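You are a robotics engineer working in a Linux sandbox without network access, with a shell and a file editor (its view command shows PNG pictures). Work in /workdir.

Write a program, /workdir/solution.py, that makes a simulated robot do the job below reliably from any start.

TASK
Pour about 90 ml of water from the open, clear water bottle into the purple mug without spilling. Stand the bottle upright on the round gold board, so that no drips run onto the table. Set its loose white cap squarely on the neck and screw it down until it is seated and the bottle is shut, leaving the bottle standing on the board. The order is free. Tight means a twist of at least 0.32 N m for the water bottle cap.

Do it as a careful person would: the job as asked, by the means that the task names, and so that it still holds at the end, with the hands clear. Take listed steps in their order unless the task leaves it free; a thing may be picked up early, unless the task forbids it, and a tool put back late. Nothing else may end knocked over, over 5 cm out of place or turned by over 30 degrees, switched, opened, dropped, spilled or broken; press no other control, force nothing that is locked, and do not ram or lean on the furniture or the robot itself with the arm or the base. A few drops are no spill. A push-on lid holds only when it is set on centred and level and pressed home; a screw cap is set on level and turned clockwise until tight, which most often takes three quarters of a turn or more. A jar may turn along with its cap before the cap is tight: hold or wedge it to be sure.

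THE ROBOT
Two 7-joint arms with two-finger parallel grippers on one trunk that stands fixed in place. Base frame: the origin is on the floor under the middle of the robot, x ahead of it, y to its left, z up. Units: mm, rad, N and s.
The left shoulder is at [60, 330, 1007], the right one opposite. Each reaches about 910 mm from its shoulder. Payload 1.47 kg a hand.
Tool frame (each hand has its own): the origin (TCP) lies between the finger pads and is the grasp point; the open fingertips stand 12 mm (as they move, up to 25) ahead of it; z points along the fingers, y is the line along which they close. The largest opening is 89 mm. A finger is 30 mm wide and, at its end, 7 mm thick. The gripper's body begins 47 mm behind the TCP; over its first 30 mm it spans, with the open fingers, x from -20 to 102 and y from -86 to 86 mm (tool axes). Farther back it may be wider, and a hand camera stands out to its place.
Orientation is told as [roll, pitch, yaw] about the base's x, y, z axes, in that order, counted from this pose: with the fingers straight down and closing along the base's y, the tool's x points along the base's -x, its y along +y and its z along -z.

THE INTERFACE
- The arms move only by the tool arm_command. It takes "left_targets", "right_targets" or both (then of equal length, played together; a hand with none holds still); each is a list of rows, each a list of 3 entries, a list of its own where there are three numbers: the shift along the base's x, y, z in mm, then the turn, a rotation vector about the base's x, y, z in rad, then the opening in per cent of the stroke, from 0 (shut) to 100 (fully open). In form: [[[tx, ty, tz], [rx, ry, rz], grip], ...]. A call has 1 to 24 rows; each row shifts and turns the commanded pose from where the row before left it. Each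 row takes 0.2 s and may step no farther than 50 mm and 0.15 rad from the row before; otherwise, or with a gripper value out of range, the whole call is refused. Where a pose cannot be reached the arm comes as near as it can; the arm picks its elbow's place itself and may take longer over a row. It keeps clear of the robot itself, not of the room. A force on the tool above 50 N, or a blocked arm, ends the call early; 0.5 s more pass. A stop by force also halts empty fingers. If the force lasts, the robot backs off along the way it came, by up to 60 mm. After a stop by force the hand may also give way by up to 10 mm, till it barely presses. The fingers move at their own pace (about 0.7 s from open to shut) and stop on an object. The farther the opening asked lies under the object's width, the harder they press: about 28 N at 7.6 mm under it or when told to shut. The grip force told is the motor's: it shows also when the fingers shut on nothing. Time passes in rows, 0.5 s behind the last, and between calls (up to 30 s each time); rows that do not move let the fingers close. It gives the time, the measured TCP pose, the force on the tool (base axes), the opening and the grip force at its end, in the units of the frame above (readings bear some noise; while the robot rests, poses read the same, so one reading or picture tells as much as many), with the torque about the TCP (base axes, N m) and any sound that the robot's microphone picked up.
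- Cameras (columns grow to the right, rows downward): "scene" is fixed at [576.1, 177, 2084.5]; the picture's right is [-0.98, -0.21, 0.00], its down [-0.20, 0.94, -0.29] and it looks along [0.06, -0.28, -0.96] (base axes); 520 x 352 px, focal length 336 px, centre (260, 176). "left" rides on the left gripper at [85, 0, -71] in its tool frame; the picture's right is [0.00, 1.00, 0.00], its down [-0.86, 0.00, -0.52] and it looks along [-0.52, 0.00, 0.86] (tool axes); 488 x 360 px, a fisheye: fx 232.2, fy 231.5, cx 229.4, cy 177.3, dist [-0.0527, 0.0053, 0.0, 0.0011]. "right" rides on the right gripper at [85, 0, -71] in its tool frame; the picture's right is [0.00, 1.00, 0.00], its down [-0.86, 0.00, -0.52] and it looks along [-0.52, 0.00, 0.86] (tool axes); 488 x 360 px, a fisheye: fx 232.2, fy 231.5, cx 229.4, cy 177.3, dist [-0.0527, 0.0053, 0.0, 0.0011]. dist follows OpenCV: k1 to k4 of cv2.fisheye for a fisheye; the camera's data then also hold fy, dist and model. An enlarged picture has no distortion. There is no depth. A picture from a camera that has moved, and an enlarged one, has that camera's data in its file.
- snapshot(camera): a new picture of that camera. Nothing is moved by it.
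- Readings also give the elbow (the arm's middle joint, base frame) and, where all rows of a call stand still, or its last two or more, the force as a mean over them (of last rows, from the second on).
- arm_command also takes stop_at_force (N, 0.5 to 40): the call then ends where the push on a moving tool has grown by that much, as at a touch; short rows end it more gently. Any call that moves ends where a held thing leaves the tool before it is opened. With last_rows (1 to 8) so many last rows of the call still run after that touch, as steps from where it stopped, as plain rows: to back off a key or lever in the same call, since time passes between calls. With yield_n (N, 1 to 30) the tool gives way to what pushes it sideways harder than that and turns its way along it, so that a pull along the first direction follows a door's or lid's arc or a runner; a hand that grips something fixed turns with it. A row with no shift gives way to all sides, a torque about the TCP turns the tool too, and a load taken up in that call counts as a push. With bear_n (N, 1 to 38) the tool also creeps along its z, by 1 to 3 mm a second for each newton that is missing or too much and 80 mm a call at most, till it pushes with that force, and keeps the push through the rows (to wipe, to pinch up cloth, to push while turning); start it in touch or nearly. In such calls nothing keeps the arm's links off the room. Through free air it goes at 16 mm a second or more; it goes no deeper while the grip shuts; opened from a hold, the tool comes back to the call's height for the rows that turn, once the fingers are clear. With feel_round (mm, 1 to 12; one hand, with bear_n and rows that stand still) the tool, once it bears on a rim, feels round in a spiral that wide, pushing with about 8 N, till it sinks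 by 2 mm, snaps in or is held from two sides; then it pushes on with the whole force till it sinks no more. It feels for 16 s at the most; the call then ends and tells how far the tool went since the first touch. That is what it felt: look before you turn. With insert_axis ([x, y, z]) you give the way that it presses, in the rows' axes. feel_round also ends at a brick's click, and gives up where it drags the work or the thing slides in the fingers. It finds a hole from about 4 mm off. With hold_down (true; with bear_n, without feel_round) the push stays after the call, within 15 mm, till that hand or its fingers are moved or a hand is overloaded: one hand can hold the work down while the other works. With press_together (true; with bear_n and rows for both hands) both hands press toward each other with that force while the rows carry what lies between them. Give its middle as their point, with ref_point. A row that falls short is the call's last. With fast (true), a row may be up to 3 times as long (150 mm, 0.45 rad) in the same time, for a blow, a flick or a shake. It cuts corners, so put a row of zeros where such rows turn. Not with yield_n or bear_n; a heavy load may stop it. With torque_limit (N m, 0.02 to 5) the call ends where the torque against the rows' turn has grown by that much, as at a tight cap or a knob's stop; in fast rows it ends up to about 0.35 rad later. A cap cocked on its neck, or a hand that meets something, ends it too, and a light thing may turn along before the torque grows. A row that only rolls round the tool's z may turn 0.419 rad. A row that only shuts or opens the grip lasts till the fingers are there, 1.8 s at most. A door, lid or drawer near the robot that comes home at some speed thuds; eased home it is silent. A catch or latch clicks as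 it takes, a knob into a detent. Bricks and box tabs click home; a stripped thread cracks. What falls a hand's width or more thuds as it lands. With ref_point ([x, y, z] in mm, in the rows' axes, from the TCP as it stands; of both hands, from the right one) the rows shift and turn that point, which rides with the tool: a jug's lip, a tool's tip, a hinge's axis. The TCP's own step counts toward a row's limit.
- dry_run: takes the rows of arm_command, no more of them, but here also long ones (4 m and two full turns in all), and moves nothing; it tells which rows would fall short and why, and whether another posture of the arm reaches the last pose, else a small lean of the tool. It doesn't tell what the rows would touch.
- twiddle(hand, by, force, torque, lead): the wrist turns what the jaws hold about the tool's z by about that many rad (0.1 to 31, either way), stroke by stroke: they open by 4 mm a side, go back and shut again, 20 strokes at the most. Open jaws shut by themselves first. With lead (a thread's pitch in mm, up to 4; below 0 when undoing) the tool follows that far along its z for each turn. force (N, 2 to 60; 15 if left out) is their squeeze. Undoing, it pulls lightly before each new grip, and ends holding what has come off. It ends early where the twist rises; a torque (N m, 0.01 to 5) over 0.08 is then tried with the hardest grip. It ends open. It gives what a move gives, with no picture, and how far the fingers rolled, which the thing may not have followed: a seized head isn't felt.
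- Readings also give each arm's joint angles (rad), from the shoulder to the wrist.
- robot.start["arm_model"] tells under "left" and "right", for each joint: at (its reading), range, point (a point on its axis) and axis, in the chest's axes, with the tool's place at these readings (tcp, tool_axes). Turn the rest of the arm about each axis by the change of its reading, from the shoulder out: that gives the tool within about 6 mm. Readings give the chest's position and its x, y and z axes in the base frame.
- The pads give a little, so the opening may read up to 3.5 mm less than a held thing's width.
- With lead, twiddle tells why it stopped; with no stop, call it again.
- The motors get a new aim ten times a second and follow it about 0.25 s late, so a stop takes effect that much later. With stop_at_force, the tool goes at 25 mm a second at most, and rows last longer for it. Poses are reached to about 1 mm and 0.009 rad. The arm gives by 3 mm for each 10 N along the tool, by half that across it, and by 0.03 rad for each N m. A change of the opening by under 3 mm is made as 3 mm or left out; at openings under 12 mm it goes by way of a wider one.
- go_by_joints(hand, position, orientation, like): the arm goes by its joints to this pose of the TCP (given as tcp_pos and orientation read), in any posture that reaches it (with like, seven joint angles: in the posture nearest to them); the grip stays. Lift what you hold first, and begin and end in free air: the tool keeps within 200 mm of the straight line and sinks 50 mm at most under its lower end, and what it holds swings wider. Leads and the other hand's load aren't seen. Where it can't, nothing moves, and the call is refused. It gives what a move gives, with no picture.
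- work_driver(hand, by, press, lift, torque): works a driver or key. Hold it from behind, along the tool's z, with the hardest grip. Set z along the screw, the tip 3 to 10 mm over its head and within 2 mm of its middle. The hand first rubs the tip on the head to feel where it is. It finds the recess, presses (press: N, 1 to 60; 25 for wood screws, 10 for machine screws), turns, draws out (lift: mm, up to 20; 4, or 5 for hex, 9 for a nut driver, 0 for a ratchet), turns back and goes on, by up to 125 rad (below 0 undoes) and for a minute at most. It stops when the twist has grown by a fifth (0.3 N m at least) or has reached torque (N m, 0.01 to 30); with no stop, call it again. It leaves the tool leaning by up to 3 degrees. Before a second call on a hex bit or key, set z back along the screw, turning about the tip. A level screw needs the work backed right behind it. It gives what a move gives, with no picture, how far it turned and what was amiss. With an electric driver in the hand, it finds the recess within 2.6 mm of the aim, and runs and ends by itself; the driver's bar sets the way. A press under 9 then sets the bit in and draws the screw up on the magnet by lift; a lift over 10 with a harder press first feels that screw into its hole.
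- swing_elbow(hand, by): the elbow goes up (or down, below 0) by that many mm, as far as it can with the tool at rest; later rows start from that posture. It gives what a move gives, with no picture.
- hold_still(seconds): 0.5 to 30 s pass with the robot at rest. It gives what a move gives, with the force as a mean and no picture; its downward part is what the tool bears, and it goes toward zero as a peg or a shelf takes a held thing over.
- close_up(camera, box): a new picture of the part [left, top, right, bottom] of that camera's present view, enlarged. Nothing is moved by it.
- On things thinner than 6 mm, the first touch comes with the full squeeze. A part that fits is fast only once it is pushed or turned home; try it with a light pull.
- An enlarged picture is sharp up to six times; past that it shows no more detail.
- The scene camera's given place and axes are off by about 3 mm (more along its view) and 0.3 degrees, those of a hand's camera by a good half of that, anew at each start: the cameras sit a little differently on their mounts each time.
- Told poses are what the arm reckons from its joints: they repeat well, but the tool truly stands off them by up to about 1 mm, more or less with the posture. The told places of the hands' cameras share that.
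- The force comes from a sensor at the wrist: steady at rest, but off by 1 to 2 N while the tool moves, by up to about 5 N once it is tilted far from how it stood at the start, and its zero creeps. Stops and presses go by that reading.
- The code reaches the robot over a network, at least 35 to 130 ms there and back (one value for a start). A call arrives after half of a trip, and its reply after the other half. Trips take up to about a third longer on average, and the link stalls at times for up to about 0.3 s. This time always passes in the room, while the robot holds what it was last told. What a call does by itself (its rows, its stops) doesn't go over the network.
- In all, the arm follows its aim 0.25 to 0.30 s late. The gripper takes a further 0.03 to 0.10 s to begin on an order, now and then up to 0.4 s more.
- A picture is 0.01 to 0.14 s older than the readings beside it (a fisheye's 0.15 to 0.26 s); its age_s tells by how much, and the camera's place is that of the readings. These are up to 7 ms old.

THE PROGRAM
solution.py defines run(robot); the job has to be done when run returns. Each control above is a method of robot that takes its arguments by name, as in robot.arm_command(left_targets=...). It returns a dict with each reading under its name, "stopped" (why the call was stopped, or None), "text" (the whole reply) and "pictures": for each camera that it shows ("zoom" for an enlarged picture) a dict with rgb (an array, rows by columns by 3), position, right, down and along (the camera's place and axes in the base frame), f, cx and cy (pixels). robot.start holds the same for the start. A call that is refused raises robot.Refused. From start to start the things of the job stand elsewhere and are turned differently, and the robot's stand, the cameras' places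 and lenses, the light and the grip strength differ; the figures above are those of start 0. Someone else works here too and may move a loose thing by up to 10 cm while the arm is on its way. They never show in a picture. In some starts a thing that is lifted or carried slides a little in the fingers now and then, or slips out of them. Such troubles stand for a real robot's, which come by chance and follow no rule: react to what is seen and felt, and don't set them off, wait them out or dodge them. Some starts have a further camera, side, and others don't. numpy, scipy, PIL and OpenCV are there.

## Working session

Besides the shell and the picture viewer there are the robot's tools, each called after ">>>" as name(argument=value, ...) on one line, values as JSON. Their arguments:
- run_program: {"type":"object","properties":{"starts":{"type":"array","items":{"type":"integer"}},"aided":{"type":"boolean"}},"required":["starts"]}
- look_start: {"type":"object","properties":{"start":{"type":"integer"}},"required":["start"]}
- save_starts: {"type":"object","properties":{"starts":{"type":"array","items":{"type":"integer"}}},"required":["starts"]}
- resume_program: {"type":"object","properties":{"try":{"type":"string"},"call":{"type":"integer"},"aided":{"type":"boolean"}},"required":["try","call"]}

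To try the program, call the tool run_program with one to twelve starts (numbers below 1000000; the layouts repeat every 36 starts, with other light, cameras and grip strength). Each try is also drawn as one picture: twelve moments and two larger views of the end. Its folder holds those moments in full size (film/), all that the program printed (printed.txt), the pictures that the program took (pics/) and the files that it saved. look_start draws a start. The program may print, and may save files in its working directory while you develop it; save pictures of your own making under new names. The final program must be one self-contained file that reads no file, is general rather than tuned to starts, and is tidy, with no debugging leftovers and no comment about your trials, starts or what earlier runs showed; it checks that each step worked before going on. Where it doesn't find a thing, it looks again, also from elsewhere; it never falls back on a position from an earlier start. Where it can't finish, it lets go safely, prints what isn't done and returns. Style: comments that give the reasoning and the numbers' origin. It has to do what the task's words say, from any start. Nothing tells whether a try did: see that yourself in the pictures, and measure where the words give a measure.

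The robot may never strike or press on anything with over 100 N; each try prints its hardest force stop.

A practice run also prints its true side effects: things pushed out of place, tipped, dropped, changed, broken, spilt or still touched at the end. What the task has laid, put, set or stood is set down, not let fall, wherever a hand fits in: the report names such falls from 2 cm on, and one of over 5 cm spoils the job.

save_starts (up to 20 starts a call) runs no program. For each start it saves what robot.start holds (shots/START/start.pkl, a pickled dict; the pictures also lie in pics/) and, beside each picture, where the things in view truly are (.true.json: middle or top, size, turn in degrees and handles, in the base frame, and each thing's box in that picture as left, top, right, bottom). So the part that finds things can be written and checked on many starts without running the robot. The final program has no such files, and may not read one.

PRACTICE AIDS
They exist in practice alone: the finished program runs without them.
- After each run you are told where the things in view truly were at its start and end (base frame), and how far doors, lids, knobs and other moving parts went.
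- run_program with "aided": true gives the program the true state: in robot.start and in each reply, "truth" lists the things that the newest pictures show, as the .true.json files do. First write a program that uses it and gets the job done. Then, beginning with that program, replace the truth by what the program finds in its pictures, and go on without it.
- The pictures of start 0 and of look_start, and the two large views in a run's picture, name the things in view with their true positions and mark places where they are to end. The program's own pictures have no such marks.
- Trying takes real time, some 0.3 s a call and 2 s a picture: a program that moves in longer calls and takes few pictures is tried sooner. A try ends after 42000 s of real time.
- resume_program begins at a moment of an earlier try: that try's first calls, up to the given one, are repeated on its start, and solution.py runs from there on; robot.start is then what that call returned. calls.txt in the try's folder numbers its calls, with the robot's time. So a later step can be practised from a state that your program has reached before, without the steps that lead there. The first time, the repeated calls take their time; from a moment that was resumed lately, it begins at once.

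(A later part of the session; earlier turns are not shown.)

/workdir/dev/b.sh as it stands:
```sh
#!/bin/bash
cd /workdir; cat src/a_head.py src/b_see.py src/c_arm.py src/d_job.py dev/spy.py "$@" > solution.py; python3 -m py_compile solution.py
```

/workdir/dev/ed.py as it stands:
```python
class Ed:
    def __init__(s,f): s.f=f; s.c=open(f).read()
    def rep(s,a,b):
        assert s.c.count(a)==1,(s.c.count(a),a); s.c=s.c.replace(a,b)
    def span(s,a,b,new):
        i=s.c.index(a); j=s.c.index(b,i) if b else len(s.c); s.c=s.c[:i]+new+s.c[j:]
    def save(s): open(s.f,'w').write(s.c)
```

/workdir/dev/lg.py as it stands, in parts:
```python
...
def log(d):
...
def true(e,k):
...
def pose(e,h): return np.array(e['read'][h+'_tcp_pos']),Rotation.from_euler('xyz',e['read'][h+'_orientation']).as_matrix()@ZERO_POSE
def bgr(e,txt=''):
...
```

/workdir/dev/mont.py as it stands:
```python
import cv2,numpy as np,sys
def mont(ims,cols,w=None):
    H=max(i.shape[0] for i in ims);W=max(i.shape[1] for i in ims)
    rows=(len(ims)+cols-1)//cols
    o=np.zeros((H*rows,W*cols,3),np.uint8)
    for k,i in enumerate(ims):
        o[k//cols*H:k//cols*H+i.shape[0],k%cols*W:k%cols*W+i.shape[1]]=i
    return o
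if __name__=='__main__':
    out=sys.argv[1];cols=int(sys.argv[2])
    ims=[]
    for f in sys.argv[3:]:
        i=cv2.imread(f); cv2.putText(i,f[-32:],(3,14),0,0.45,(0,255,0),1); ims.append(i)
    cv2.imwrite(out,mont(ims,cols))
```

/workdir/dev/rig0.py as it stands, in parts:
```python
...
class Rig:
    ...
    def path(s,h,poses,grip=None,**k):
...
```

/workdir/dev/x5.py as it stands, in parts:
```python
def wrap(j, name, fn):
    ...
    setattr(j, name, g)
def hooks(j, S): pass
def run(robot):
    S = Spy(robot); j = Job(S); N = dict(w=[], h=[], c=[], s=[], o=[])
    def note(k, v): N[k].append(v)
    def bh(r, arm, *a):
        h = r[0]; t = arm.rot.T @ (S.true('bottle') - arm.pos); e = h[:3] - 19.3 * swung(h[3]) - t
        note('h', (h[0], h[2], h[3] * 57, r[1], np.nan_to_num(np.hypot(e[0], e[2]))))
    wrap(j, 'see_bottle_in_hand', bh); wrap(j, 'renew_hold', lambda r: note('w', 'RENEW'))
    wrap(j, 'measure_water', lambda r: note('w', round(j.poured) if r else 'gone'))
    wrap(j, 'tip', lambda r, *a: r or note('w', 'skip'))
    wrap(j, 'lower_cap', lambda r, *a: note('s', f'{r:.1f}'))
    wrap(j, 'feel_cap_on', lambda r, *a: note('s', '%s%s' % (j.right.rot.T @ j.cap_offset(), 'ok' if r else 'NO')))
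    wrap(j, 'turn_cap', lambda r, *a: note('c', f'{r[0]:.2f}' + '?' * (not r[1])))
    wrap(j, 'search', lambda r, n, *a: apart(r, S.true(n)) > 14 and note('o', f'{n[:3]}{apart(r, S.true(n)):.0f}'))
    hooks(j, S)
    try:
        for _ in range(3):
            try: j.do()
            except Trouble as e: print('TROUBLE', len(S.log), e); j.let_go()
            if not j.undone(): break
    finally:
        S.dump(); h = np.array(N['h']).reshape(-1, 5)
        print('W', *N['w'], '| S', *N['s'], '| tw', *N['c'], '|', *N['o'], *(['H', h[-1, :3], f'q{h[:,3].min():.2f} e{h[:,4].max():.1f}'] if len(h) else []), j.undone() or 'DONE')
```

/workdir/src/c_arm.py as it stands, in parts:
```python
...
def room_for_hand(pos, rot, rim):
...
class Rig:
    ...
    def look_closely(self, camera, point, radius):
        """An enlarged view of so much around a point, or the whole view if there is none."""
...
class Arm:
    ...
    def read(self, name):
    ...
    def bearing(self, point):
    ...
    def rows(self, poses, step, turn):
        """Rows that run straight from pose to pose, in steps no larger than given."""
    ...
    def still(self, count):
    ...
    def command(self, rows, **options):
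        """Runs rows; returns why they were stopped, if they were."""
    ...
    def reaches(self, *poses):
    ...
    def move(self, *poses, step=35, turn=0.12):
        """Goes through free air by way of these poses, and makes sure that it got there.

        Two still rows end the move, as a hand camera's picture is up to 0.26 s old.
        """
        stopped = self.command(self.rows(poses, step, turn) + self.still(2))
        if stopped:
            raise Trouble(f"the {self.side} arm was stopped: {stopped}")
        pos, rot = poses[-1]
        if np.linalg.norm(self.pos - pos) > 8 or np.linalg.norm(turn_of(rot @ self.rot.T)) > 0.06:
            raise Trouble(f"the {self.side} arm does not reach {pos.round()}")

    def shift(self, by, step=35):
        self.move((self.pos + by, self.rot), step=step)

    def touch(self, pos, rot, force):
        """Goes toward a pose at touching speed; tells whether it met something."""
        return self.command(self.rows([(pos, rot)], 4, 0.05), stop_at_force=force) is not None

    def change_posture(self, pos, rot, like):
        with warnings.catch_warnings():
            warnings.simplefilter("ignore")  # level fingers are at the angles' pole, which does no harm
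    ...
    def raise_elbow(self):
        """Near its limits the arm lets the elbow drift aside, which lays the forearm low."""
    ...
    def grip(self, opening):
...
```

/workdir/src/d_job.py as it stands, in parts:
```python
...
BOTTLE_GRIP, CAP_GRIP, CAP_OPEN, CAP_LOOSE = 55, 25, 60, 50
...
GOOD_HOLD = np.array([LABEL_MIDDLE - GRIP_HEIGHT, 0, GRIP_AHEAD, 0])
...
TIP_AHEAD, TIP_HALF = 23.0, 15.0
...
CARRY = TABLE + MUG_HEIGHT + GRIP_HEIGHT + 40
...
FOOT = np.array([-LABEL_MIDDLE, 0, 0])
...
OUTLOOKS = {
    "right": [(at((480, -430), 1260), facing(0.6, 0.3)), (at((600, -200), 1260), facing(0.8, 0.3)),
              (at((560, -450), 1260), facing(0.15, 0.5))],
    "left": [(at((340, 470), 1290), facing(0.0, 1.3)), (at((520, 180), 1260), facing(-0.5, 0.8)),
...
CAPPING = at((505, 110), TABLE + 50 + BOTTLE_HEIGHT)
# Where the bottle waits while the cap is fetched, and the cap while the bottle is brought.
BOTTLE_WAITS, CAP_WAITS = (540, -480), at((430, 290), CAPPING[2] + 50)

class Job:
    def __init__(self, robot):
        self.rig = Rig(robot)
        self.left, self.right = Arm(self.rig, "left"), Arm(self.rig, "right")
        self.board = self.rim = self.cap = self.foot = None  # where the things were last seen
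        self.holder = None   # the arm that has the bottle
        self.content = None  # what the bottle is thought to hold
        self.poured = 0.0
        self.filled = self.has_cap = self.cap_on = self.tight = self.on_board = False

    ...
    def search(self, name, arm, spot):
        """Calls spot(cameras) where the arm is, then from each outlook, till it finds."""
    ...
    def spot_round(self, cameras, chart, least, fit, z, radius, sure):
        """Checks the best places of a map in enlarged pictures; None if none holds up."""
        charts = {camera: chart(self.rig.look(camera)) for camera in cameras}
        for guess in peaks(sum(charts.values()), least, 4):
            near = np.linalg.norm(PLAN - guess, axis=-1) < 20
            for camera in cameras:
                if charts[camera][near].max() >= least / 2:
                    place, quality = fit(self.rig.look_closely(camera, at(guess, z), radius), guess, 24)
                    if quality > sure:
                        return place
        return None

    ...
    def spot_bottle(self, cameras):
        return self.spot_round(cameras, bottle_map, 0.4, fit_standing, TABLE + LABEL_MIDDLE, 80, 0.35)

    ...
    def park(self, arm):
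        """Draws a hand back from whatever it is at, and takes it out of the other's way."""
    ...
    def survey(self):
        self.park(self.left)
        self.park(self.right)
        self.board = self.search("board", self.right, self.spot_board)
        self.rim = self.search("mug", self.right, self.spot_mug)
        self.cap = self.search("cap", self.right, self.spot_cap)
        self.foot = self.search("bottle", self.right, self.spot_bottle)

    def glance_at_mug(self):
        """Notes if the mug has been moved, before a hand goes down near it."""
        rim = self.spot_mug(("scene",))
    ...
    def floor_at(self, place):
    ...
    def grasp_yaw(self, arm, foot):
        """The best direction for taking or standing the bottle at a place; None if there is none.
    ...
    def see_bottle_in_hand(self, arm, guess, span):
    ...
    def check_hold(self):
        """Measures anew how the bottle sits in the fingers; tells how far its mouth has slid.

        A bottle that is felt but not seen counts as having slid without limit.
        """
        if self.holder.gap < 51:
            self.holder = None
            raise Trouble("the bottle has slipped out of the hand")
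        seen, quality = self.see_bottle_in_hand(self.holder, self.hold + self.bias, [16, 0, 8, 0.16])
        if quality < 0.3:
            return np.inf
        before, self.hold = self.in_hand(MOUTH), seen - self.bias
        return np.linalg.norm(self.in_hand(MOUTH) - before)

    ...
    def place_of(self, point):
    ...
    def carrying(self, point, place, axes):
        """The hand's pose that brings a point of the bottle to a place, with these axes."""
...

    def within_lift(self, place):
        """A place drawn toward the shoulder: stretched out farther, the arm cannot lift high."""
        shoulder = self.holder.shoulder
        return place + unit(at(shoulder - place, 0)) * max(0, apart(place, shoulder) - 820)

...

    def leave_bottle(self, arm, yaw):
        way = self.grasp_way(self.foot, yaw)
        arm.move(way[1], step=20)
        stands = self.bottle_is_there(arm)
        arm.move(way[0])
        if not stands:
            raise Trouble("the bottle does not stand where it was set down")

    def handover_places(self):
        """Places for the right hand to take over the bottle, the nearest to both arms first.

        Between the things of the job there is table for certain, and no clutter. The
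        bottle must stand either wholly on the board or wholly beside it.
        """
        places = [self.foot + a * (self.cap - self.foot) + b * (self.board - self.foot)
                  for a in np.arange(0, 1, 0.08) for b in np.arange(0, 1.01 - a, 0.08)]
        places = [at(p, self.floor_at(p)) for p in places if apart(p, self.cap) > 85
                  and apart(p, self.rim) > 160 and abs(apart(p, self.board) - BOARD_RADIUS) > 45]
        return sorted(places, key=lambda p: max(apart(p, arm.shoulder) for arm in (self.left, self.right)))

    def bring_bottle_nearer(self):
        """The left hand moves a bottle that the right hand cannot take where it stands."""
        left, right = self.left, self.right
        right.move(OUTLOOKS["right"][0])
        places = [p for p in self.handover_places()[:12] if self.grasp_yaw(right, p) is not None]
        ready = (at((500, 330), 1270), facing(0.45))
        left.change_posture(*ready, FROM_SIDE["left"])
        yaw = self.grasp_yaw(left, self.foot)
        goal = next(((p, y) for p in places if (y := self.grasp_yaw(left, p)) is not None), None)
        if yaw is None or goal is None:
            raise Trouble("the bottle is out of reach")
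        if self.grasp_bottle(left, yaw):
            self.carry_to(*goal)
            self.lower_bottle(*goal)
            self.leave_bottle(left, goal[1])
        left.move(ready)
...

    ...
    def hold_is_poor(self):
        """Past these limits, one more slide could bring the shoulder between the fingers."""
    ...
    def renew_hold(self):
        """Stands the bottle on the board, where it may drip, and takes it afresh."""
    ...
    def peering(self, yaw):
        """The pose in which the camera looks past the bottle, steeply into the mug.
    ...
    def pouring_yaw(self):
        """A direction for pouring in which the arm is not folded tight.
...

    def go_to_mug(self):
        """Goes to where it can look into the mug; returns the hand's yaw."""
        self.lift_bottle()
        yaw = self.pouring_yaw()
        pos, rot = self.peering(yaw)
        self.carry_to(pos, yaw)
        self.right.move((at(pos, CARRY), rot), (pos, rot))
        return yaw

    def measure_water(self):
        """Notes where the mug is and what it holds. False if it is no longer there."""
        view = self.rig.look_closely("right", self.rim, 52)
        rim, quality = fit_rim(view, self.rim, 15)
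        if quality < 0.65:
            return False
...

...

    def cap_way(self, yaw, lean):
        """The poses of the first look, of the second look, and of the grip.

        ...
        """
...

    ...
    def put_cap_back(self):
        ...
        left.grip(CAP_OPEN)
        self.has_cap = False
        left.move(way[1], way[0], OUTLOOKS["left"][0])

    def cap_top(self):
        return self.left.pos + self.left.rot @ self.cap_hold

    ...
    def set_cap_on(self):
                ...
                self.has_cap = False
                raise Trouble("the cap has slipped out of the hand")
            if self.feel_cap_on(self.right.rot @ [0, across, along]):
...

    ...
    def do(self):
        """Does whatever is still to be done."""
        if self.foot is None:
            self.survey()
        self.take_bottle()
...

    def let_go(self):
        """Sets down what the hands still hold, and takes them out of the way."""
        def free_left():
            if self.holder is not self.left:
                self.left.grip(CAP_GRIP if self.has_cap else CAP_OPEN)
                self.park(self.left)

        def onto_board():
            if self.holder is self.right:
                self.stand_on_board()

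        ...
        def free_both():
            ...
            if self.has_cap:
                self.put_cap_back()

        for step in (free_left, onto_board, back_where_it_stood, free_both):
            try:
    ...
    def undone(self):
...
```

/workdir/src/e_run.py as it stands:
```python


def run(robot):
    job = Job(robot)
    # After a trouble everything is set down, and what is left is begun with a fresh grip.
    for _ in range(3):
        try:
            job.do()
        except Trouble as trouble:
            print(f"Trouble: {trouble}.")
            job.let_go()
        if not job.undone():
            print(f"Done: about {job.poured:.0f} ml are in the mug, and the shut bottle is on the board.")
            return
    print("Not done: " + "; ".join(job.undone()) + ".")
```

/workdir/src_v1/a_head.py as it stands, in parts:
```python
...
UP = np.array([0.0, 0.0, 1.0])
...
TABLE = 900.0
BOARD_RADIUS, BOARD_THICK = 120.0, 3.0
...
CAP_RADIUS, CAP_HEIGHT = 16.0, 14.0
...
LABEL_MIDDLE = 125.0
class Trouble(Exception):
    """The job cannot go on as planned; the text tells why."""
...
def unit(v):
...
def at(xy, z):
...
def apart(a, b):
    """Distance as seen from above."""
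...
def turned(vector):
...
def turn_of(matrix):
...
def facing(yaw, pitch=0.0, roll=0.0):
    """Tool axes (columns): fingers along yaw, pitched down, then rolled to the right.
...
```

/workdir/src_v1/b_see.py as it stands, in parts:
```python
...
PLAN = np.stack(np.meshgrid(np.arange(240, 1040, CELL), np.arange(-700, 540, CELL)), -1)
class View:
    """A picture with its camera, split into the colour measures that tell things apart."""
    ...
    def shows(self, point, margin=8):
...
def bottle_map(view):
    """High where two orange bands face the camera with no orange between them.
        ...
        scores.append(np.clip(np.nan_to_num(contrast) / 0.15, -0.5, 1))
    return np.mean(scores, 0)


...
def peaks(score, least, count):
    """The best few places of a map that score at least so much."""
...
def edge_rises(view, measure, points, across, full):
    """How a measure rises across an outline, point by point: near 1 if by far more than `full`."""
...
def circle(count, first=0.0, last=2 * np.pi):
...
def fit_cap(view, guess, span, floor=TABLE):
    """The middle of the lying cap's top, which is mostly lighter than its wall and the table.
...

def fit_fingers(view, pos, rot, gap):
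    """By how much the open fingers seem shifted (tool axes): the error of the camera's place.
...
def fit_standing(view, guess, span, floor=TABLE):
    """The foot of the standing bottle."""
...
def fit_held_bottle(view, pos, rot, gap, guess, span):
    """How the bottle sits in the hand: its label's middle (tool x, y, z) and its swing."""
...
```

View /tmp/a.png

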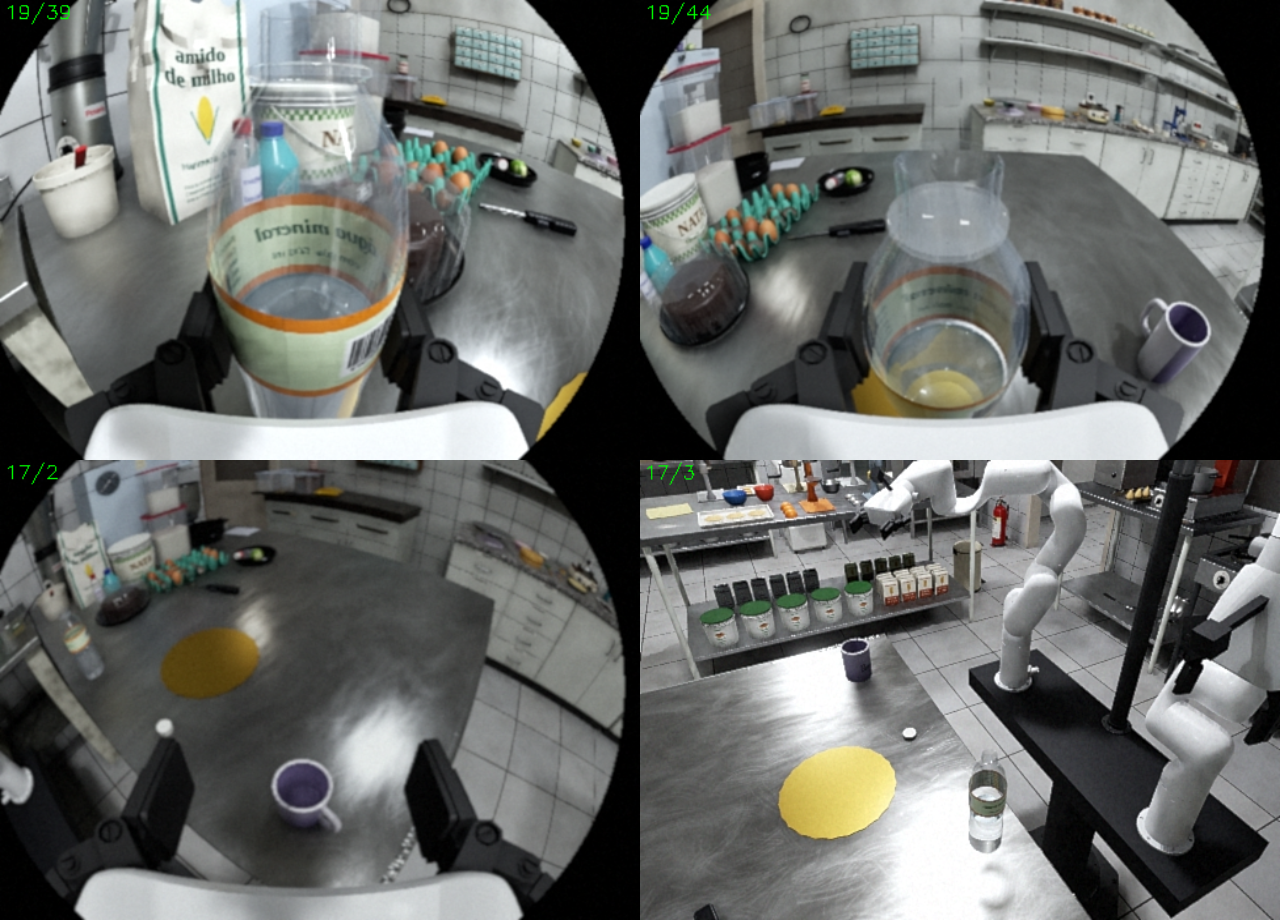

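```bash
cd /workdir; cat > /tmp/m.py <<'E'
import sys; sys.path.insert(0,'/workdir/dev')
from lg import *
ims=[]
L=log('runs/021_start0')
print(L[65]['text'][:900]); print(L[64]['T']['water bottle cap']); print(L[65]['T']['water bottle cap'])
print(L[65]['args'])
for i,e in enumerate(L[:150]):
    if e['name']=='close_up' and ('cap_is_there' in e['stack'] or 'spot_cap' in e['stack']):
        print(i,e['args'],e['stack'][:3],e['T']['water bottle cap']['centre'],e['T']['water bottle cap'].get('tilt')); ims.append(cv2.resize(bgr(e,str(i)),(360,360)))
ims=ims[:6]
while len(ims)<6: ims.append(ims[0]*0)
cv2.imwrite('/tmp/a.png',np.vstack([np.hstack(ims[:3]),np.hstack(ims[3:])]))
E
python3 /tmp/m.py; grep -n "" runs/021_start0/calls.txt | sed -n '60,70p' | cut -c1-150
```

```text
t: 95.8
left_tcp_pos: [548.4, -84.2, 1038.9]
left_orientation: [0.0, 0.211, 2.431]
left_ft_force: [0.0, -0.2, 0.1]
left_mean force: [-0.21, 0.34, 0.37]
left_torque: [0.04, -0.01, 0.01]
left_finger_gap: 22.0
left_gripper_force: 0.1
left_joint angles: [0.389, 0.431, 0.417, 1.361, -0.195, 1.175, 0.101]
left_elbow: [206.0, 247.0, 1253.2]
right_tcp_pos: [535.7, -480.2, 1141.2]
right_orientation: [2.888, 1.562, -0.047]
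right_ft_force: [-0.7, 0.7, -3.4]
right_mean force: [-0.71, 0.54, -3.46]
right_torque: [0.04, -0.27, -0.09]
right_finger_gap: 58.3
right_gripper_force: 24.7
right_joint angles: [-0.483, -0.414, -0.079, 2.515, 2.046, 0.888, -2.293]
right_elbow: [-4.2, -300.9, 1296.2]
left joints allow a turn about the tool's z of: [3.316, -3.142]
chest position: [-0.1, -0.1, 1006.9]
chest axes: [[1.0, 0.0, 0.0], [0.0, 1.0, 0.0], [0.0, 0.0, 1.0]]
stopped in row 6 (left hand): the held thing left t
{'name': 'water bottle cap', 'centre': [588.0, -118.0, 907.0], 'size': [32.0, 32.0, 14.0], 'yaw': 0.0, 'tilt': 0, 'foot_top_z': [900.0, 914.0]}
{'name': 'water bottle cap', 'centre': [594.0, -116.0, 907.0], 'size': [32.0, 32.0, 14.0], 'yaw': 96.0, 'tilt': 180, 'foot_top_z': [900.0, 914.0]}
{'left_targets': [[[-3.780117555083507, 3.533612872176306, 30.216070179143912], [-0.0007386220365432232, -0.003887749601618498, -0.0064962065389120895], 25], [[-11.39006863725543, 9.760447553191886, 26.666666666666668], [0.0, 0.0, 0.0], 25], [[-11.39006863725543, 9.760447553191886, 26.666666666666668], [0.0, 0.0, 0.0], 25], [[-11.39006863725543, 9.760447553191886, 26.666666666666668], [0.0, 0.0, 0.0], 25], [[0, 0, 0], [0, 0, 0], 25], [[0, 0, 0], [0, 0, 0], 25]]}
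5 {'camera': 'right', 'box': [120, 174, 180, 234]} ['look_closely', 'spot_round', 'spot_cap'] [588.0, -118.0, 907.0] 0
59 {'camera': 'left', 'box': [177, 70, 276, 169]} ['look_closely', 'cap_is_there', 'grasp_cap'] [588.0, -118.0, 907.0] 0
62 {'camera': 'left', 'box': [154, 131, 298, 275]} ['look_closely', 'cap_is_there', 'grasp_cap'] [588.0, -118.0, 907.0] 0
118 {'camera': 'left', 'box': [178, 71, 277, 170]} ['look_closely', 'cap_is_there', 'grasp_cap'] [595.0, -117.0, 907.0] 179
121 {'camera': 'left', 'box': [155, 132, 299, 276]} ['look_closely', 'cap_is_there', 'grasp_cap'] [595.0, -117.0, 907.0] 179
60:60 89.2 s close_up
61:61 90.8 s arm_command
62:62 90.9 s snapshot
63:63 91.0 s close_up
64:64 93.0 s arm_command
65:65 94.2 s arm_command
66:66 95.8 s arm_command
67:67 96.6 s arm_command
68:68 98.7 s arm_command
69:69 101.4 s go_by_joints
70:70 102.8 s arm_command
```

View /tmp/a.png

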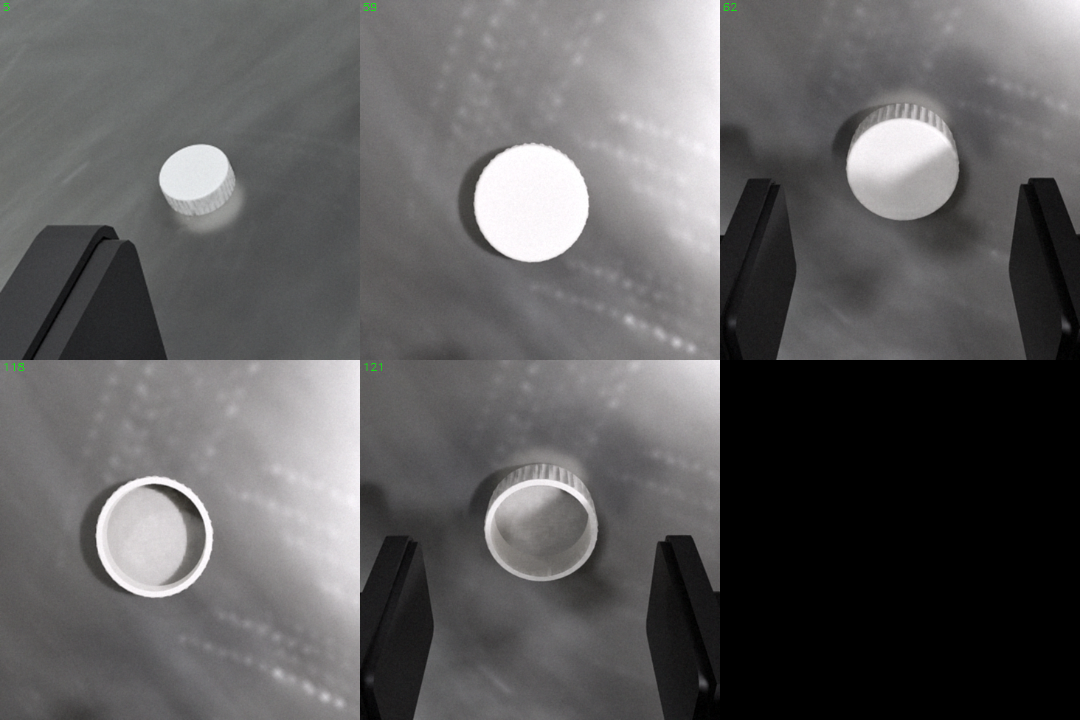

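```bash
cd /workdir; cat > dev/v20.py <<'E'
import sys; sys.path.insert(0,'/workdir/dev')
from lg import *
# bottle search margins in the survey pictures
for d in sorted(glob.glob('runs/019_start*')+glob.glob('runs/02*_start*')) if len(sys.argv)<2 else sys.argv[1:]:
    L=log(d); b=None; V={}; o=[]
    for i,e in enumerate(L[:20]):
        if e['name']=='arm_command' and 'grasp_bottle' in e['stack']: break
        if e['name']=='snapshot':
            b=true(L[-1] if 0 else e,'bottle'); V[e['args']['camera']]=View(e['pic'])
            if e['args']['camera']=='scene' and not np.isnan(b[0]):
                ch={k:bottle_map(v) for k,v in V.items()}; near=np.linalg.norm(PLAN-b[:2],axis=-1)<25; s=sum(ch.values())
                o.append('[R%.2f S%.2f sum %.2f false %.2f]'%(ch['right'][near].max(),ch['scene'][near].max(),s[near].max(),s[~(np.linalg.norm(PLAN-b[:2],axis=-1)<45)].max()))
        if e['name']=='close_up' and 'spot_bottle' in e['stack']:
            v=View(e['pic']); b=true(e,'bottle')
            if v.shows(b): o.append('%s q%.2f'%(e['args']['camera'][0],fit_standing(v,b,24)[1]))
    print(d[5:],b[:2],*o)
E
python3 dev/v20.py
```

```text
019_start14 [715. 209.] [R0.52 S0.87 sum 1.30 false 0.42] r q0.67
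019_start20 [726. 109.] [R0.59 S-0.00 sum 0.58 false 0.45] r q0.69
019_start25 [808. 214.] [R0.44 S-0.00 sum 0.44 false 0.39] r q0.66
019_start28 [526. 236.] [R0.46 S-0.00 sum 0.45 false 0.34] r q0.65
019_start3 [705. 263.] [R0.45 S-0.00 sum 0.44 false 0.36] r q0.69
019_start30 [686. 112.] [R0.52 S0.18 sum 0.57 false 0.24] r q0.69
019_start33 [547. 233.] [R0.64 S0.04 sum 0.58 false 0.46] r q0.67
019_start8 [665. 185.] [R0.54 S-0.00 sum 0.52 false 0.34] r q0.61
020_start10 [580. 161.] [R0.71 S0.35 sum 0.91 false 0.32] r q0.68
020_start11 [628. 270.] [R0.42 S-0.00 sum 0.41 false 0.39] r q0.69
020_start12 [525. 244.] [R0.65 S-0.00 sum 0.65 false 0.33] r q0.67
020_start13 [535. 346.] [R0.55 S0.15 sum 0.68 false 0.42] r q0.71
020_start15 [699. 218.] [R0.57 S-0.00 sum 0.55 false 0.45] r q0.67
020_start5 [914. 168.] [R0.41 S-0.00 sum 0.40 false 0.04] [R0.40 S-0.00 sum 0.40 false 0.06] r q0.68
020_start8 [665. 185.] [R0.52 S-0.00 sum 0.51 false 0.33] r q0.61
020_start9 [559.  18.] [R0.62 S-0.00 sum 0.61 false 0.47] r q0.75
021_start0 [520. 235.] [R0.63 S-0.00 sum 0.61 false 0.38] r q0.67
021_start1 [531. 107.] [R0.59 S-0.00 sum 0.59 false 0.37] r q0.74
021_start12 [525. 244.] [R0.65 S-0.00 sum 0.65 false 0.33] r q0.67
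021_start15 [699. 218.] [R0.57 S-0.00 sum 0.55 false 0.45] r q0.67
021_start16 [623. 266.] [R0.57 S-0.00 sum 0.57 false 0.46] [R0.54 S-0.00 sum 0.53 false 0.40]
021_start17 [516. 255.] [R0.45 S0.09 sum 0.34 false 0.43] [R0.43 S0.08 sum 0.31 false 0.43] [R0.54 S0.07 sum 0.41 false 0.41] [R0.00 S0.08 sum 0.08 false 0.38]
021_start18 [552. -23.] [R0.58 S-0.00 sum 0.57 false 0.45] r q0.71
021_start19 [581. 421.] [R0.40 S-0.00 sum 0.40 false 0.39] [R0.41 S-0.00 sum 0.41 false 0.42] [R0.52 S-0.00 sum 0.51 false 0.32] r q0.68
021_start2 [539. 257.] [R0.52 S-0.01 sum 0.49 false 0.49] r q0.67
021_start21 [569. 246.] [R0.53 S-0.00 sum 0.53 false 0.42] r q0.67
021_start4 [634.  84.] [R0.69 S-0.00 sum 0.65 false 0.50] r q0.69
021_start6 [712. 257.] [R0.51 S-0.00 sum 0.50 false 0.38] r q0.71
```

```bash
cd /workdir; cat > dev/v21.py <<'E'
import sys; sys.path.insert(0,'/workdir/dev')
from lg import *
L=log('runs/021_start19')
for i in (39,44,46):
    e=L[i]; p,R=pose(e,'left'); v=View(e['pic']); gap=e['read']['left_finger_gap']
    print(i,'true',R.T@(true(e,'bottle')-p)+[19.3,0,0])
    for x in range(24,-40,-8):
        h,q=fit_held_bottle(v,p,R,gap,[x,0,4,0],[4,2,8,0.16]); print('   ',x,h*[1,1,1,57],round(q,2))
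for d in sorted(glob.glob('runs/02*_start*')):
    L=log(d); o=[]
    for e in L:
        if e['name']=='close_up' and 'cap_is_there' in e['stack']:
            v=View(e['pic']); c,q=fit_cap(v,true(e,'cap'),18)
            r=circle(60); o.append('%.2f/%.2f'%(q,edge_rises(v,v.light,(c+13.6*r)[None],r*1.3,0.12).mean()))
    print(d[5:],*o)
E
python3 dev/v21.py
```

```text
39 true [14.5  0.5  6.2]
    24 [18.1  1.8  1.9  2.5] 0.52
    16 [13.5  2.3  6.6  0. ] 0.72
    8 [13.5  2.3  6.6  0. ] 0.72
    0 [-1.2  2.8  8.6 11.3] 0.34
    -8 [-13.9   1.9  -1.6   7.5] 0.34
    -16 [-19.9   2.4   3.8   3.2] 0.43
    -24 [-19.9   2.4   3.8   3.2] 0.43
    -32 [-26.1   2.6   9.6  -2.4] 0.34
44 true [-21.7  -0.2   4.2]
    24 [18.6  0.8  2.4  3.4] 0.2
    16 [16.6  1.1 11.   9.9] 0.21
    8 [ 7.8  1.1 13.9  1.4] 0.21
    0 [ 4.7  1.4 13.9 -2.8] 0.17
    -8 [-8.1  1.1 -4.9 -0.2] 0.17
    -16 [-21.9   1.    3.1  -5.3] 0.34
    -24 [-22.3   1.1   3.4  -5.5] 0.34
    -32 [-29.7   1.6  13.9  -0.8] 0.27
46 true [-22.1  -0.    4.8]
    24 [19.9  1.2 -3.3 -0.6] 0.2
    16 [14.2  1.1 13.9  9.9] 0.2
    8 [ 8.6  1.2 12.8  1.2] 0.21
    0 [ 5.9  1.4  7.8 -7.4] 0.17
    -8 [-8.1  1.5 -5.  -0.2] 0.14
    -16 [-21.9   1.3   3.1  -5.3] 0.32
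    -24 [-22.6   1.2   3.5  -5.5] 0.32
    -32 [-29.3   1.4  13.1  -1.3] 0.25
020_start10 0.99/-0.05 0.98/-0.06
020_start11 0.98/-0.08 0.97/0.21
020_start12 0.99/-0.01 0.97/-0.19 0.98/-0.00 0.96/-0.21
020_start13 0.99/-0.01 0.97/-0.07
020_start15 0.78/0.13 0.90/-0.50
020_start5 0.84/0.05 0.90/-0.44
020_start8 0.99/-0.04 0.98/-0.11
020_start9 0.99/0.02 0.97/0.01
021_start0 0.99/0.02 0.98/-0.07 0.99/0.92 0.98/0.93 0.98/0.91 0.98/0.93
021_start1 0.99/-0.06 0.98/-0.16
021_start12 0.99/-0.03 0.97/-0.25
021_start15 0.78/0.23 0.91/-0.52
021_start16 0.99/-0.12 0.97/0.13
021_start17
021_start18 0.99/0.09 0.94/0.01
021_start19
021_start2 0.99/-0.12 0.97/-0.24
021_start21 0.99/-0.04 0.97/-0.10
021_start4 0.99/0.09 0.97/0.04
021_start6 0.99/-0.07 0.98/-0.07
```

```bash
cd /workdir; cp -r src src_v2; cat > /tmp/e1.py <<'E'
import sys; sys.path.insert(0,'/workdir/dev')
from ed import Ed
e=Ed('src/b_see.py')
e.rep("    return np.mean(scores, 0)\n","    return np.maximum(np.mean(scores, 0), 0)\n")
e.rep('''def fit_fingers(''','''def shows_hollow(view, cap):
    """Whether the cap lies upside down: then its 2 mm wall is a light ring round a shade."""
    ring = circle(60)[None]
    return edge_rises(view, view.light, cap + (CAP_RADIUS - 2.4) * ring, 1.3 * ring, 0.12).mean() > 0.6


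def fit_fingers(''')
e.save()

e=Ed('src/c_arm.py')
e.span('''        stopped = self.command(self.rows(poses, step, turn) + self.still(2))''','''    def shift(''','''        pos, rot = poses[-1]
        # Rows count from the commanded pose; after a push that is not where the hand is.
        for way in (poses, poses[-1:]):
            stopped = self.command(self.rows(way, step, turn) + self.still(2))
            if stopped:
                raise Trouble(f"the {self.side} arm was stopped: {stopped}")
            if np.linalg.norm(self.pos - pos) < 8 and np.linalg.norm(turn_of(rot @ self.rot.T)) < 0.06:
                return
            if np.linalg.norm(self.read("ft_force")) > 12:
                break
        raise Trouble(f"the {self.side} arm does not reach {pos.round()}")

''')
e.save()

e=Ed('src/d_job.py')
e.rep("peaks(sum(charts.values()), least, 4)","peaks(sum(charts.values()), least, 6)")
e.rep("bottle_map, 0.4, fit_standing, TABLE + LABEL_MIDDLE, 80, 0.35)","bottle_map, 0.25, fit_standing, TABLE + LABEL_MIDDLE, 80, 0.42)")
e.rep('''(at((600, -200), 1260), facing(0.8, 0.3)),
''','''(at((580, -120), 1260), facing(1.0, 0.3)),
''')
e.span('''        seen, quality = self.see_bottle_in_hand(self.holder, self.hold + self.bias''','''        before, self.hold =''','''        # From a little too high in the fingers to as low as they can still hold it.
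        middle = (self.hold + self.bias) * [0, 1, 1, 1] - [6, 0, 0, 0]
        seen, quality = self.see_bottle_in_hand(self.holder, middle, [32, 0, 8, 0.16])
        if quality < 0.27:
            return np.inf
''')
e.span('''    def within_lift(''','''    def leave_bottle(''','''    def aloft(self, place):
        """The tool point's place for carrying over another, higher by as much as the bottle has slid.

        It is drawn toward the shoulder if need be: stretched out, the arm cannot lift high.
        """
        slid, shoulder = max(0, GOOD_HOLD[0] - self.hold[0]), self.holder.shoulder
        too_far = max(0, apart(place, shoulder) - 820 + 0.4 * slid)
        return at(place, CARRY + slid) + too_far * unit(at(shoulder - place, 0))

    def lift_bottle(self):
        """Raises the bottle over the mug's height, and only then sets it upright."""
        arm = self.holder
        yaw, pos = np.arctan2(*arm.rot[1::-1, 2]), self.aloft(arm.pos)
        pos[2] = max(pos[2], arm.pos[2])
        arm.move((pos, arm.rot), (pos, facing(yaw) @ turned([0, self.hold[3], 0])))

    def carry_to(self, place, yaw):
        self.lift_bottle()
        pos, rot = self.carrying(FOOT, at(place, TABLE), facing(yaw))
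        self.holder.move((self.aloft(pos), rot))
        self.holder.raise_elbow()

    def lower_bottle(self, foot, yaw):
        """Lowers the bottle, by feel all the way since it may have slid, and opens the fingers."""
        arm = self.holder
        # At the last touch the table takes over the bottle's weight, which is under 3.5 N.
        for height, force in ((18, 8), (-10, 3)):
            self.check_hold()
            touched = arm.touch(*self.carrying(FOOT, foot + height * UP, facing(yaw)), force)
        if not touched:
            raise Trouble("the bottle finds nothing to stand on")
        self.foot = at(self.place_of(FOOT), foot[2])
        arm.grip(100)
        self.holder = None

''')
e.span('''    def handover_places(''','''    def bring_bottle_nearer(''','''    def free_places(self, *others):
        """Places for setting something down, clear of the mug and of these others.

        Between the things as they first stood there is table for certain, and no clutter.
        A place lies either wholly on the board or wholly beside it.
        """
        first, second, third = self.corners
        places = [first + a * (second - first) + b * (third - first)
                  for a in np.arange(0, 1, 0.08) for b in np.arange(0, 1.01 - a, 0.08)]
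        return [at(p, self.floor_at(p)) for p in places if all(apart(p, other) > 85 for other in others)
                and apart(p, self.rim) > 160 and abs(apart(p, self.board) - BOARD_RADIUS) > 45]

''')
e.rep('''        places = [p for p in self.handover_places()[:12] if self.grasp_yaw(right, p) is not None]
''','''        places = sorted(self.free_places(self.cap), key=lambda p: max(apart(p, arm.shoulder) for arm in (left, right)))
        places = [p for p in places[:12] if self.grasp_yaw(right, p) is not None]
''')
e.rep('''        self.foot = self.search("bottle", self.right, self.spot_bottle)

    def glance''','''        self.foot = self.search("bottle", self.right, self.spot_bottle)
        self.corners = self.foot, self.cap, self.board

    def glance''')
e.span('''    def go_to_mug(''','''    def measure_water(''','''    def go_to_mug(self):
        """Goes to where it can look into the mug, in a sound hold; returns the hand's yaw."""
        for _ in range(3):
            self.lift_bottle()
            yaw = self.pouring_yaw()
            pos, rot = self.peering(yaw)
            self.carry_to(pos, yaw)
            if not self.hold_is_poor():
                self.right.move((self.aloft(pos), rot), (pos, rot))
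                return yaw
            self.renew_hold()
        raise Trouble("the bottle keeps sliding in the hand")

''')
e.span('''    def cap_way(self, yaw, lean):''','''    def cap_top(self):''','''    def cap_way(self, cap, yaw, lean):
        """The poses of the first look, of the second look, and of the grip.

        The fingertips' lower corner ends 3 mm over the table. The more the hand leans,
        the nearer to that corner the cap has to lie to be held by most of its height.
        """
        rot, outward = facing(yaw, np.pi / 2 - lean), facing(yaw)[:, 2]
        beyond = np.clip(2.5 / np.tan(lean + 1e-6), 5, TIP_HALF)
        pos = cap - beyond * outward - (CAP_HEIGHT - 3) * UP - rot @ [-TIP_HALF, 0, TIP_AHEAD]
        return [(pos + 110 * UP - 50 * outward, rot), (pos + 30 * UP - 5 * outward, rot), (pos, rot)]

    def cap_approach(self):
        """The most upright hand that reaches the cap and clears the mug, as yaw and lean."""
        for lean in np.radians([0, 12, 24, 36, 48]):
            for offset in (0, 0.4, -0.4, 0.8, -0.8, 1.2, -1.2):
                yaw = self.left.bearing(self.cap) + offset
                way = self.cap_way(self.cap, yaw, lean)
                if all(room_for_hand(*pose, self.rim) > 10 for pose in way):
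                    if self.left.reaches(*way, (way[1][0] + 15 * facing(yaw)[:, 2], way[1][1])):
                        return yaw, lean
                    break
        raise Trouble("the cap is out of reach")

    def cap_is_there(self):
        view = self.rig.look_closely("left", self.cap, 45)
        cap, quality = fit_cap(view, self.cap, 18, self.floor_at(self.cap))
        if quality > 0.7:
            self.cap, self.upside_down = cap, shows_hollow(view, cap)
        return quality > 0.7

    def grasp_cap(self):
        """Takes the cap, looking twice on the way. False if it is no longer there."""
        arm = self.left
        yaw, lean = self.cap_approach()
        arm.opening = CAP_OPEN
        for stage in (0, 1):
            arm.move(self.cap_way(self.cap, yaw, lean)[stage])
            if not self.cap_is_there():
                arm.move(self.cap_way(self.cap, yaw, lean)[0])
                return False
        way = self.cap_way(self.cap, yaw, lean)
        arm.move(*way[1:], step=10)
        arm.grip(CAP_GRIP)
        self.cap_hold = arm.rot.T @ (self.cap - arm.pos) * [1, 0, 1]
        self.cap_yaw, self.cap_lean = yaw, lean
        self.has_cap = 28 < arm.gap < 35
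        if not self.has_cap:
            arm.grip(CAP_OPEN)
        arm.move(way[1], way[0])
        return self.has_cap

    def lay_cap_down(self, place):
        left, cap = self.left, at(place, self.floor_at(place) + CAP_HEIGHT)
        way = self.cap_way(cap, self.cap_yaw, self.cap_lean)
        left.move(*way[:2])
        left.touch(way[2][0] - 8 * UP, way[2][1], 4)
        left.grip(CAP_OPEN)
        self.cap, self.has_cap = cap, False
        left.move(way[1], way[0])

    def quarter_turns(self, place, yaw):
        """The poses of two swings that roll the cap onto its side and on over: above, at the grip, ...

        Each goes from a lean of 60 degrees to one of -30, where the camera nears the table.
        The cap's middle lies in the fingers so that their corners stay just off the table.
        """
        floor, half = at(place, self.floor_at(place)), CAP_HEIGHT / 2
        return [[(floor + height * UP - rot @ middle, rot) for height, rot in zip(
                    (first + 15, first, 35, 35, 35, last + 6),
                    (facing(yaw, np.radians(90 - lean)) for lean in (60, 60, 60, 15, -30, -30)))]
                for middle, first, last in (([-11, 0, 21], half, CAP_RADIUS), ([0, 0, 22], CAP_RADIUS, half))]

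    def turning_place(self):
        """The nearest place where the hand can make those swings, and its yaw for them."""
        left = self.left
        for place in sorted(self.free_places(), key=lambda p: apart(p, left.shoulder))[:6]:
            for offset in (0, 0.8, -0.8, 1.2, -1.2, 1.6, -1.6):
                way = sum(self.quarter_turns(place, left.bearing(place) + offset), [])
                if all(room_for_hand(*pose, self.rim) > 15 for pose in way) and left.reaches(*way):
                    return place, left.bearing(place) + offset
        raise Trouble("there is no room to turn the cap over")

    def turn_cap_over(self):
        """Rights the cap that the hand has taken upside down, as it may lie after a fall."""
        left = self.left
        place, yaw = self.turning_place()
        self.lay_cap_down(place)
        first = self.quarter_turns(self.cap, yaw)[0][0]
        left.move((first[0] + 60 * UP, first[1]), first)
        if self.cap_is_there():
            for way in self.quarter_turns(self.cap, yaw):
                left.move(*way[:2], step=10)
                left.grip(CAP_GRIP)
                left.move(*way[2:], step=15)
                left.touch(way[-1][0] - 10 * UP, way[-1][1], 3)
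                left.grip(CAP_LOOSE)
                left.shift(12 * UP)
        left.shift(80 * UP)

    def take_cap(self):
        self.carry_to(BOTTLE_WAITS, 0.2)
        self.glance_at_mug()
        for _ in range(6):
            if not self.grasp_cap():
                self.cap = self.search("cap", self.left, self.spot_cap)
            elif self.upside_down:
                self.turn_cap_over()
            else:
                return
        raise Trouble("the cap could not be taken")

''')
e.span('''        def free_left():''','''        def onto_board():''','''        def free_left():
            if self.holder is not self.left:
                self.left.grip(CAP_GRIP if self.has_cap else 100)
                self.park(self.left)

''')
e.rep('''        """Sets down what the hands still hold, and takes them out of the way."""
''','''        """Sets down what the hands still hold, and takes them out of the way."""
        def note_losses():
            self.has_cap &= self.left.gap > 28
            if self.holder and self.holder.gap < 51:
                arm, self.holder = self.holder, None
                arm.grip(100)

''')
e.rep('''                self.put_cap_back()

        for step in (free_left,''','''                self.lay_cap_down(self.cap)
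                self.park(self.left)

        for step in (note_losses, free_left,''')
e.rep("        if self.foot is None:\n            self.survey()","        if self.corners is None:\n            self.survey()")
e.rep('''        self.holder = None   # the arm''','''        self.corners = None  # where bottle, cap and board first stood
        self.holder = None   # the arm''')
e.rep('''        if self.holder.gap < 51:
            self.holder = None
''','''        if self.holder.gap < 51:
''')
e.rep('''                self.has_cap = False
                raise Trouble("the cap has slipped''','''                raise Trouble("the cap has slipped''')
e.rep("(540, -480), at((430, 290), CAPPING[2] + 50)","(540, -480), at((510, 320), CAPPING[2] + 50)")
e.save()
e=Ed('src/e_run.py')
e.rep('''            return
    print("Not done''','''            return
        if job.holder:
            break
    print("Not done''')
e.save()
e=Ed('dev/x5.py')
e.rep("if not j.undone(): break","if not j.undone() or j.holder: break")
e.rep("    hooks(j, S)\n    try","    wrap(j, 'turn_cap_over', lambda r: note('s', 'FLIP%s' % S.T.get('water bottle cap', {}).get('tilt')))\n    hooks(j, S)\n    try")
e.save()
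E
python3 /tmp/e1.py; dev/b.sh dev/x5.py
cat > dev/v22.py <<'E'
import sys; sys.path.insert(0,'/workdir/dev')
from lg import *
from multiprocessing import Pool
def one(d):
    L=log(d); o=[]; fq=[]; n=0; T=0; worst=0; gapq=1
    for i,e in enumerate(L):
        if e['name']=='snapshot' and 'check_hold' in e['stack']:
            h=e['args']['camera']; p,R=pose(e,h); v=View(e['pic']); gap=e['read'][h+'_finger_gap']; t=R.T@(true(e,'bottle')-p)
            if np.isnan(t[0]) or gap>70: continue
            h0,q0=fit_held_bottle(v,p,R,gap,[t[0]+19.3,0,t[2],0],[6,4,8,0.16])
            t0=time.time(); h1,q1=fit_held_bottle(v,p,R,gap,[-6,h0[1],h0[2],h0[3]],[32,0,8,0.16]); T+=time.time()-t0; n+=1
            if abs(h1[0]-h0[0])>3: o.append(f'{i}:{h0[0]:.0f}q{q0:.2f}->{h1[0]:.0f}q{q1:.2f}')
            gapq=min(gapq,q0)
        if e['name']=='close_up' and 'spot_bottle' in e['stack']:
            v=View(e['pic']); b=true(e,'bottle')
            if not v.shows(b,-60):
                ax=v.axes[2]; g=v.position+ax*(1025-v.position[2])/ax[2]; fq.append(round(fit_standing(v,g,24)[1],2))
    return d[5:],n,round(T/max(n,1),2),round(gapq,2),o,fq
with Pool(4) as P:
    for r in P.map(one,sorted(glob.glob('runs/02*_start*'))): print(*r)
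E
nproc; timeout 570 python3 dev/v22.py
```

```text
2
020_start10 7 0.08 0.7 [] []
020_start11 7 0.08 0.46 [] []
020_start12 16 0.09 0.6 [] []
020_start13 7 0.04 0.67 [] []
020_start15 14 0.09 0.26 [] []
020_start5 9 0.11 0.65 [] []
020_start8 9 0.08 0.28 [] []
020_start9 7 0.07 0.67 [] []
021_start0 32 0.08 0.0 ['79:17q0.00->-40q0.00', '81:83q0.00->-40q0.00'] []
021_start1 7 0.04 0.68 [] []
021_start12 7 0.12 0.62 [] []
021_start15 10 0.11 0.36 [] []
021_start16 7 0.04 0.6 [] []
021_start17 0 0.0 1 [] [0.0, 0.0, 0.0, 0.0, 0.0, 0.0, 0.0, 0.0, 0.0]
021_start18 7 0.04 0.69 [] []
021_start19 2 0.04 0.32 [] [0.0, 0.0, 0.0]
021_start2 7 0.12 0.68 [] [0.0]
021_start21 7 0.04 0.62 [] []
021_start4 7 0.04 0.71 [] []
021_start6 7 0.04 0.71 [] []
```

```bash
cd /workdir; cat dev/x5.py > dev/x6.py; cat >> dev/x6.py <<'E'
def hooks(j, S):
    j.filled = True
    f = j.take_cap; n = [0]
    def g():
        f()
        if not n[0]:
            n[0] = 1; j.turn_cap_over(); f()
    j.take_cap = g
E
dev/b.sh dev/x6.py
```

```text
(no output)
```

>>> run_program(starts=[6,17,19,18], aided=true)

```text
start 6: the program ran to its end; ended at 229 s after 153 calls; force stops 0; side effects: none; picture: runs/022_start6/film.png
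truly, at the start (base frame, mm): water bottle middle [712.0, 257.0, 1006.0], turned 50.0 degrees; purple mug middle [856.0, -502.0, 946.0], turned 21.0 degrees; gold cake board middle [862.0, -56.0, 901.0], turned 90.0 degrees; water bottle cap middle [638.0, -118.0, 907.0], turned 0.0 degrees
truly, at the end (base frame, mm): water bottle middle [864.0, -56.0, 1009.0], turned 19.0 degrees; purple mug middle [856.0, -502.0, 946.0], turned 21.0 degrees; gold cake board middle [862.0, -56.0, 901.0], turned 90.0 degrees; water bottle cap middle [864.0, -56.0, 1110.0], turned 42.0 degrees; shaker lid middle [385.0, 780.0, 1093.0], turned 0.0 degrees; shaker cup middle [385.0, 780.0, 1005.0], turned 0.0 degrees
truly, parts that move: gas lighter trigger slides from 0 (shut) to 6 (open) mm: -0 at the start, -0 to -0 on the way, -0 at the end
W | S FLIP179 FLIP0 14.3 5.3 [ 5.4 -0.   0.5]ok | tw 4.68 | H [15.1  4.1 -0.5] q0.71 e1.3 DONE

start 17: the program ran to its end; ended at 224 s after 144 calls; force stops 0; side effects: water bottle broken; picture: runs/022_start17/film.png
truly, at the start (base frame, mm): water bottle middle [516.0, 255.0, 1006.0], turned -169.0 degrees; purple mug middle [570.0, -384.0, 946.0], turned -103.0 degrees; gold cake board middle [730.0, 7.0, 901.0], turned -6.0 degrees; water bottle cap middle [538.0, -68.0, 907.0], turned 0.0 degrees
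truly, at the end (base frame, mm): water bottle middle [733.0, 2.0, 1009.0], turned 156.0 degrees; purple mug middle [570.0, -384.0, 946.0], turned -103.0 degrees; gold cake board middle [730.0, 7.0, 901.0], turned -6.0 degrees; water bottle cap middle [733.0, 2.0, 1110.0], turned 67.0 degrees; shaker lid middle [285.0, 830.0, 1093.0], turned 0.0 degrees
truly, parts that move: gas lighter trigger slides from 0 (shut) to 6 (open) mm: -0 at the start, -0 to -0 on the way, -0 at the end
W | S FLIP179 FLIP0 13.0 4.4 [ 4.6  0.4 -0.7]ok | tw 4.68 | boa15 H [12.6  2.6 -0.2] q0.65 e1.5 DONE

start 19: the program ran to its end; ended at 299 s after 212 calls; force stops 0; side effects: none; picture: runs/022_start19/film.png
truly, at the start (base frame, mm): water bottle middle [581.0, 421.0, 1006.0], turned 117.0 degrees; purple mug middle [678.0, -242.0, 946.0], turned 11.0 degrees; gold cake board middle [613.0, 132.0, 901.0], turned 127.0 degrees; water bottle cap middle [588.0, -68.0, 907.0], turned 0.0 degrees
truly, at the end (base frame, mm): water bottle middle [613.0, 130.0, 1009.0], turned 91.0 degrees; purple mug middle [678.0, -242.0, 946.0], turned 11.0 degrees; gold cake board middle [613.0, 132.0, 901.0], turned 127.0 degrees; water bottle cap middle [613.0, 130.0, 1110.0], turned 53.0 degrees; shaker lid middle [335.0, 830.0, 1093.0], turned 0.0 degrees
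truly, parts that move: gas lighter trigger slides from 0 (shut) to 6 (open) mm: -0 at the start, -0 to -0 on the way, -0 at the end
W RENEW | S FLIP180 FLIP0 14.2 5.9 [ 5.6 -0.   0.1]ok | tw 4.70 | H [ 4.6  3.8 -1.4] q0.66 e1.3 DONE

start 18: the program ran to its end; ended at 301 s after 193 calls; force stops 0; side effects: none; picture: runs/022_start18/film.png
truly, at the start (base frame, mm): water bottle middle [552.0, -23.0, 1006.0], turned 133.0 degrees; purple mug middle [736.0, -479.0, 946.0], turned 144.0 degrees; gold cake board middle [827.0, -118.0, 901.0], turned -158.0 degrees
truly, at the end (base frame, mm): water bottle middle [820.0, -124.0, 1009.0], turned 117.0 degrees; purple mug middle [736.0, -479.0, 946.0], turned 144.0 degrees; gold cake board middle [827.0, -118.0, 901.0], turned -158.0 degrees; water bottle cap middle [820.0, -124.0, 1110.0], turned -88.0 degrees; shaker lid middle [335.0, 730.0, 1093.0], turned 0.0 degrees; shaker cup middle [335.0, 730.0, 1005.0], turned 0.0 degrees
truly, parts that move: gas lighter trigger slides from 0 (shut) to 6 (open) mm: -0 at the start, -0 to -0 on the way, -0 at the end
TROUBLE 55 the left arm does not reach [561. -15. 932.]
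W | S FLIP0 14.1 14.0 [ 5.7 -0.4  0.4]ok | tw 4.59 | H [14.4  5.5 -0.6] q0.66 e459.6 DONE
```

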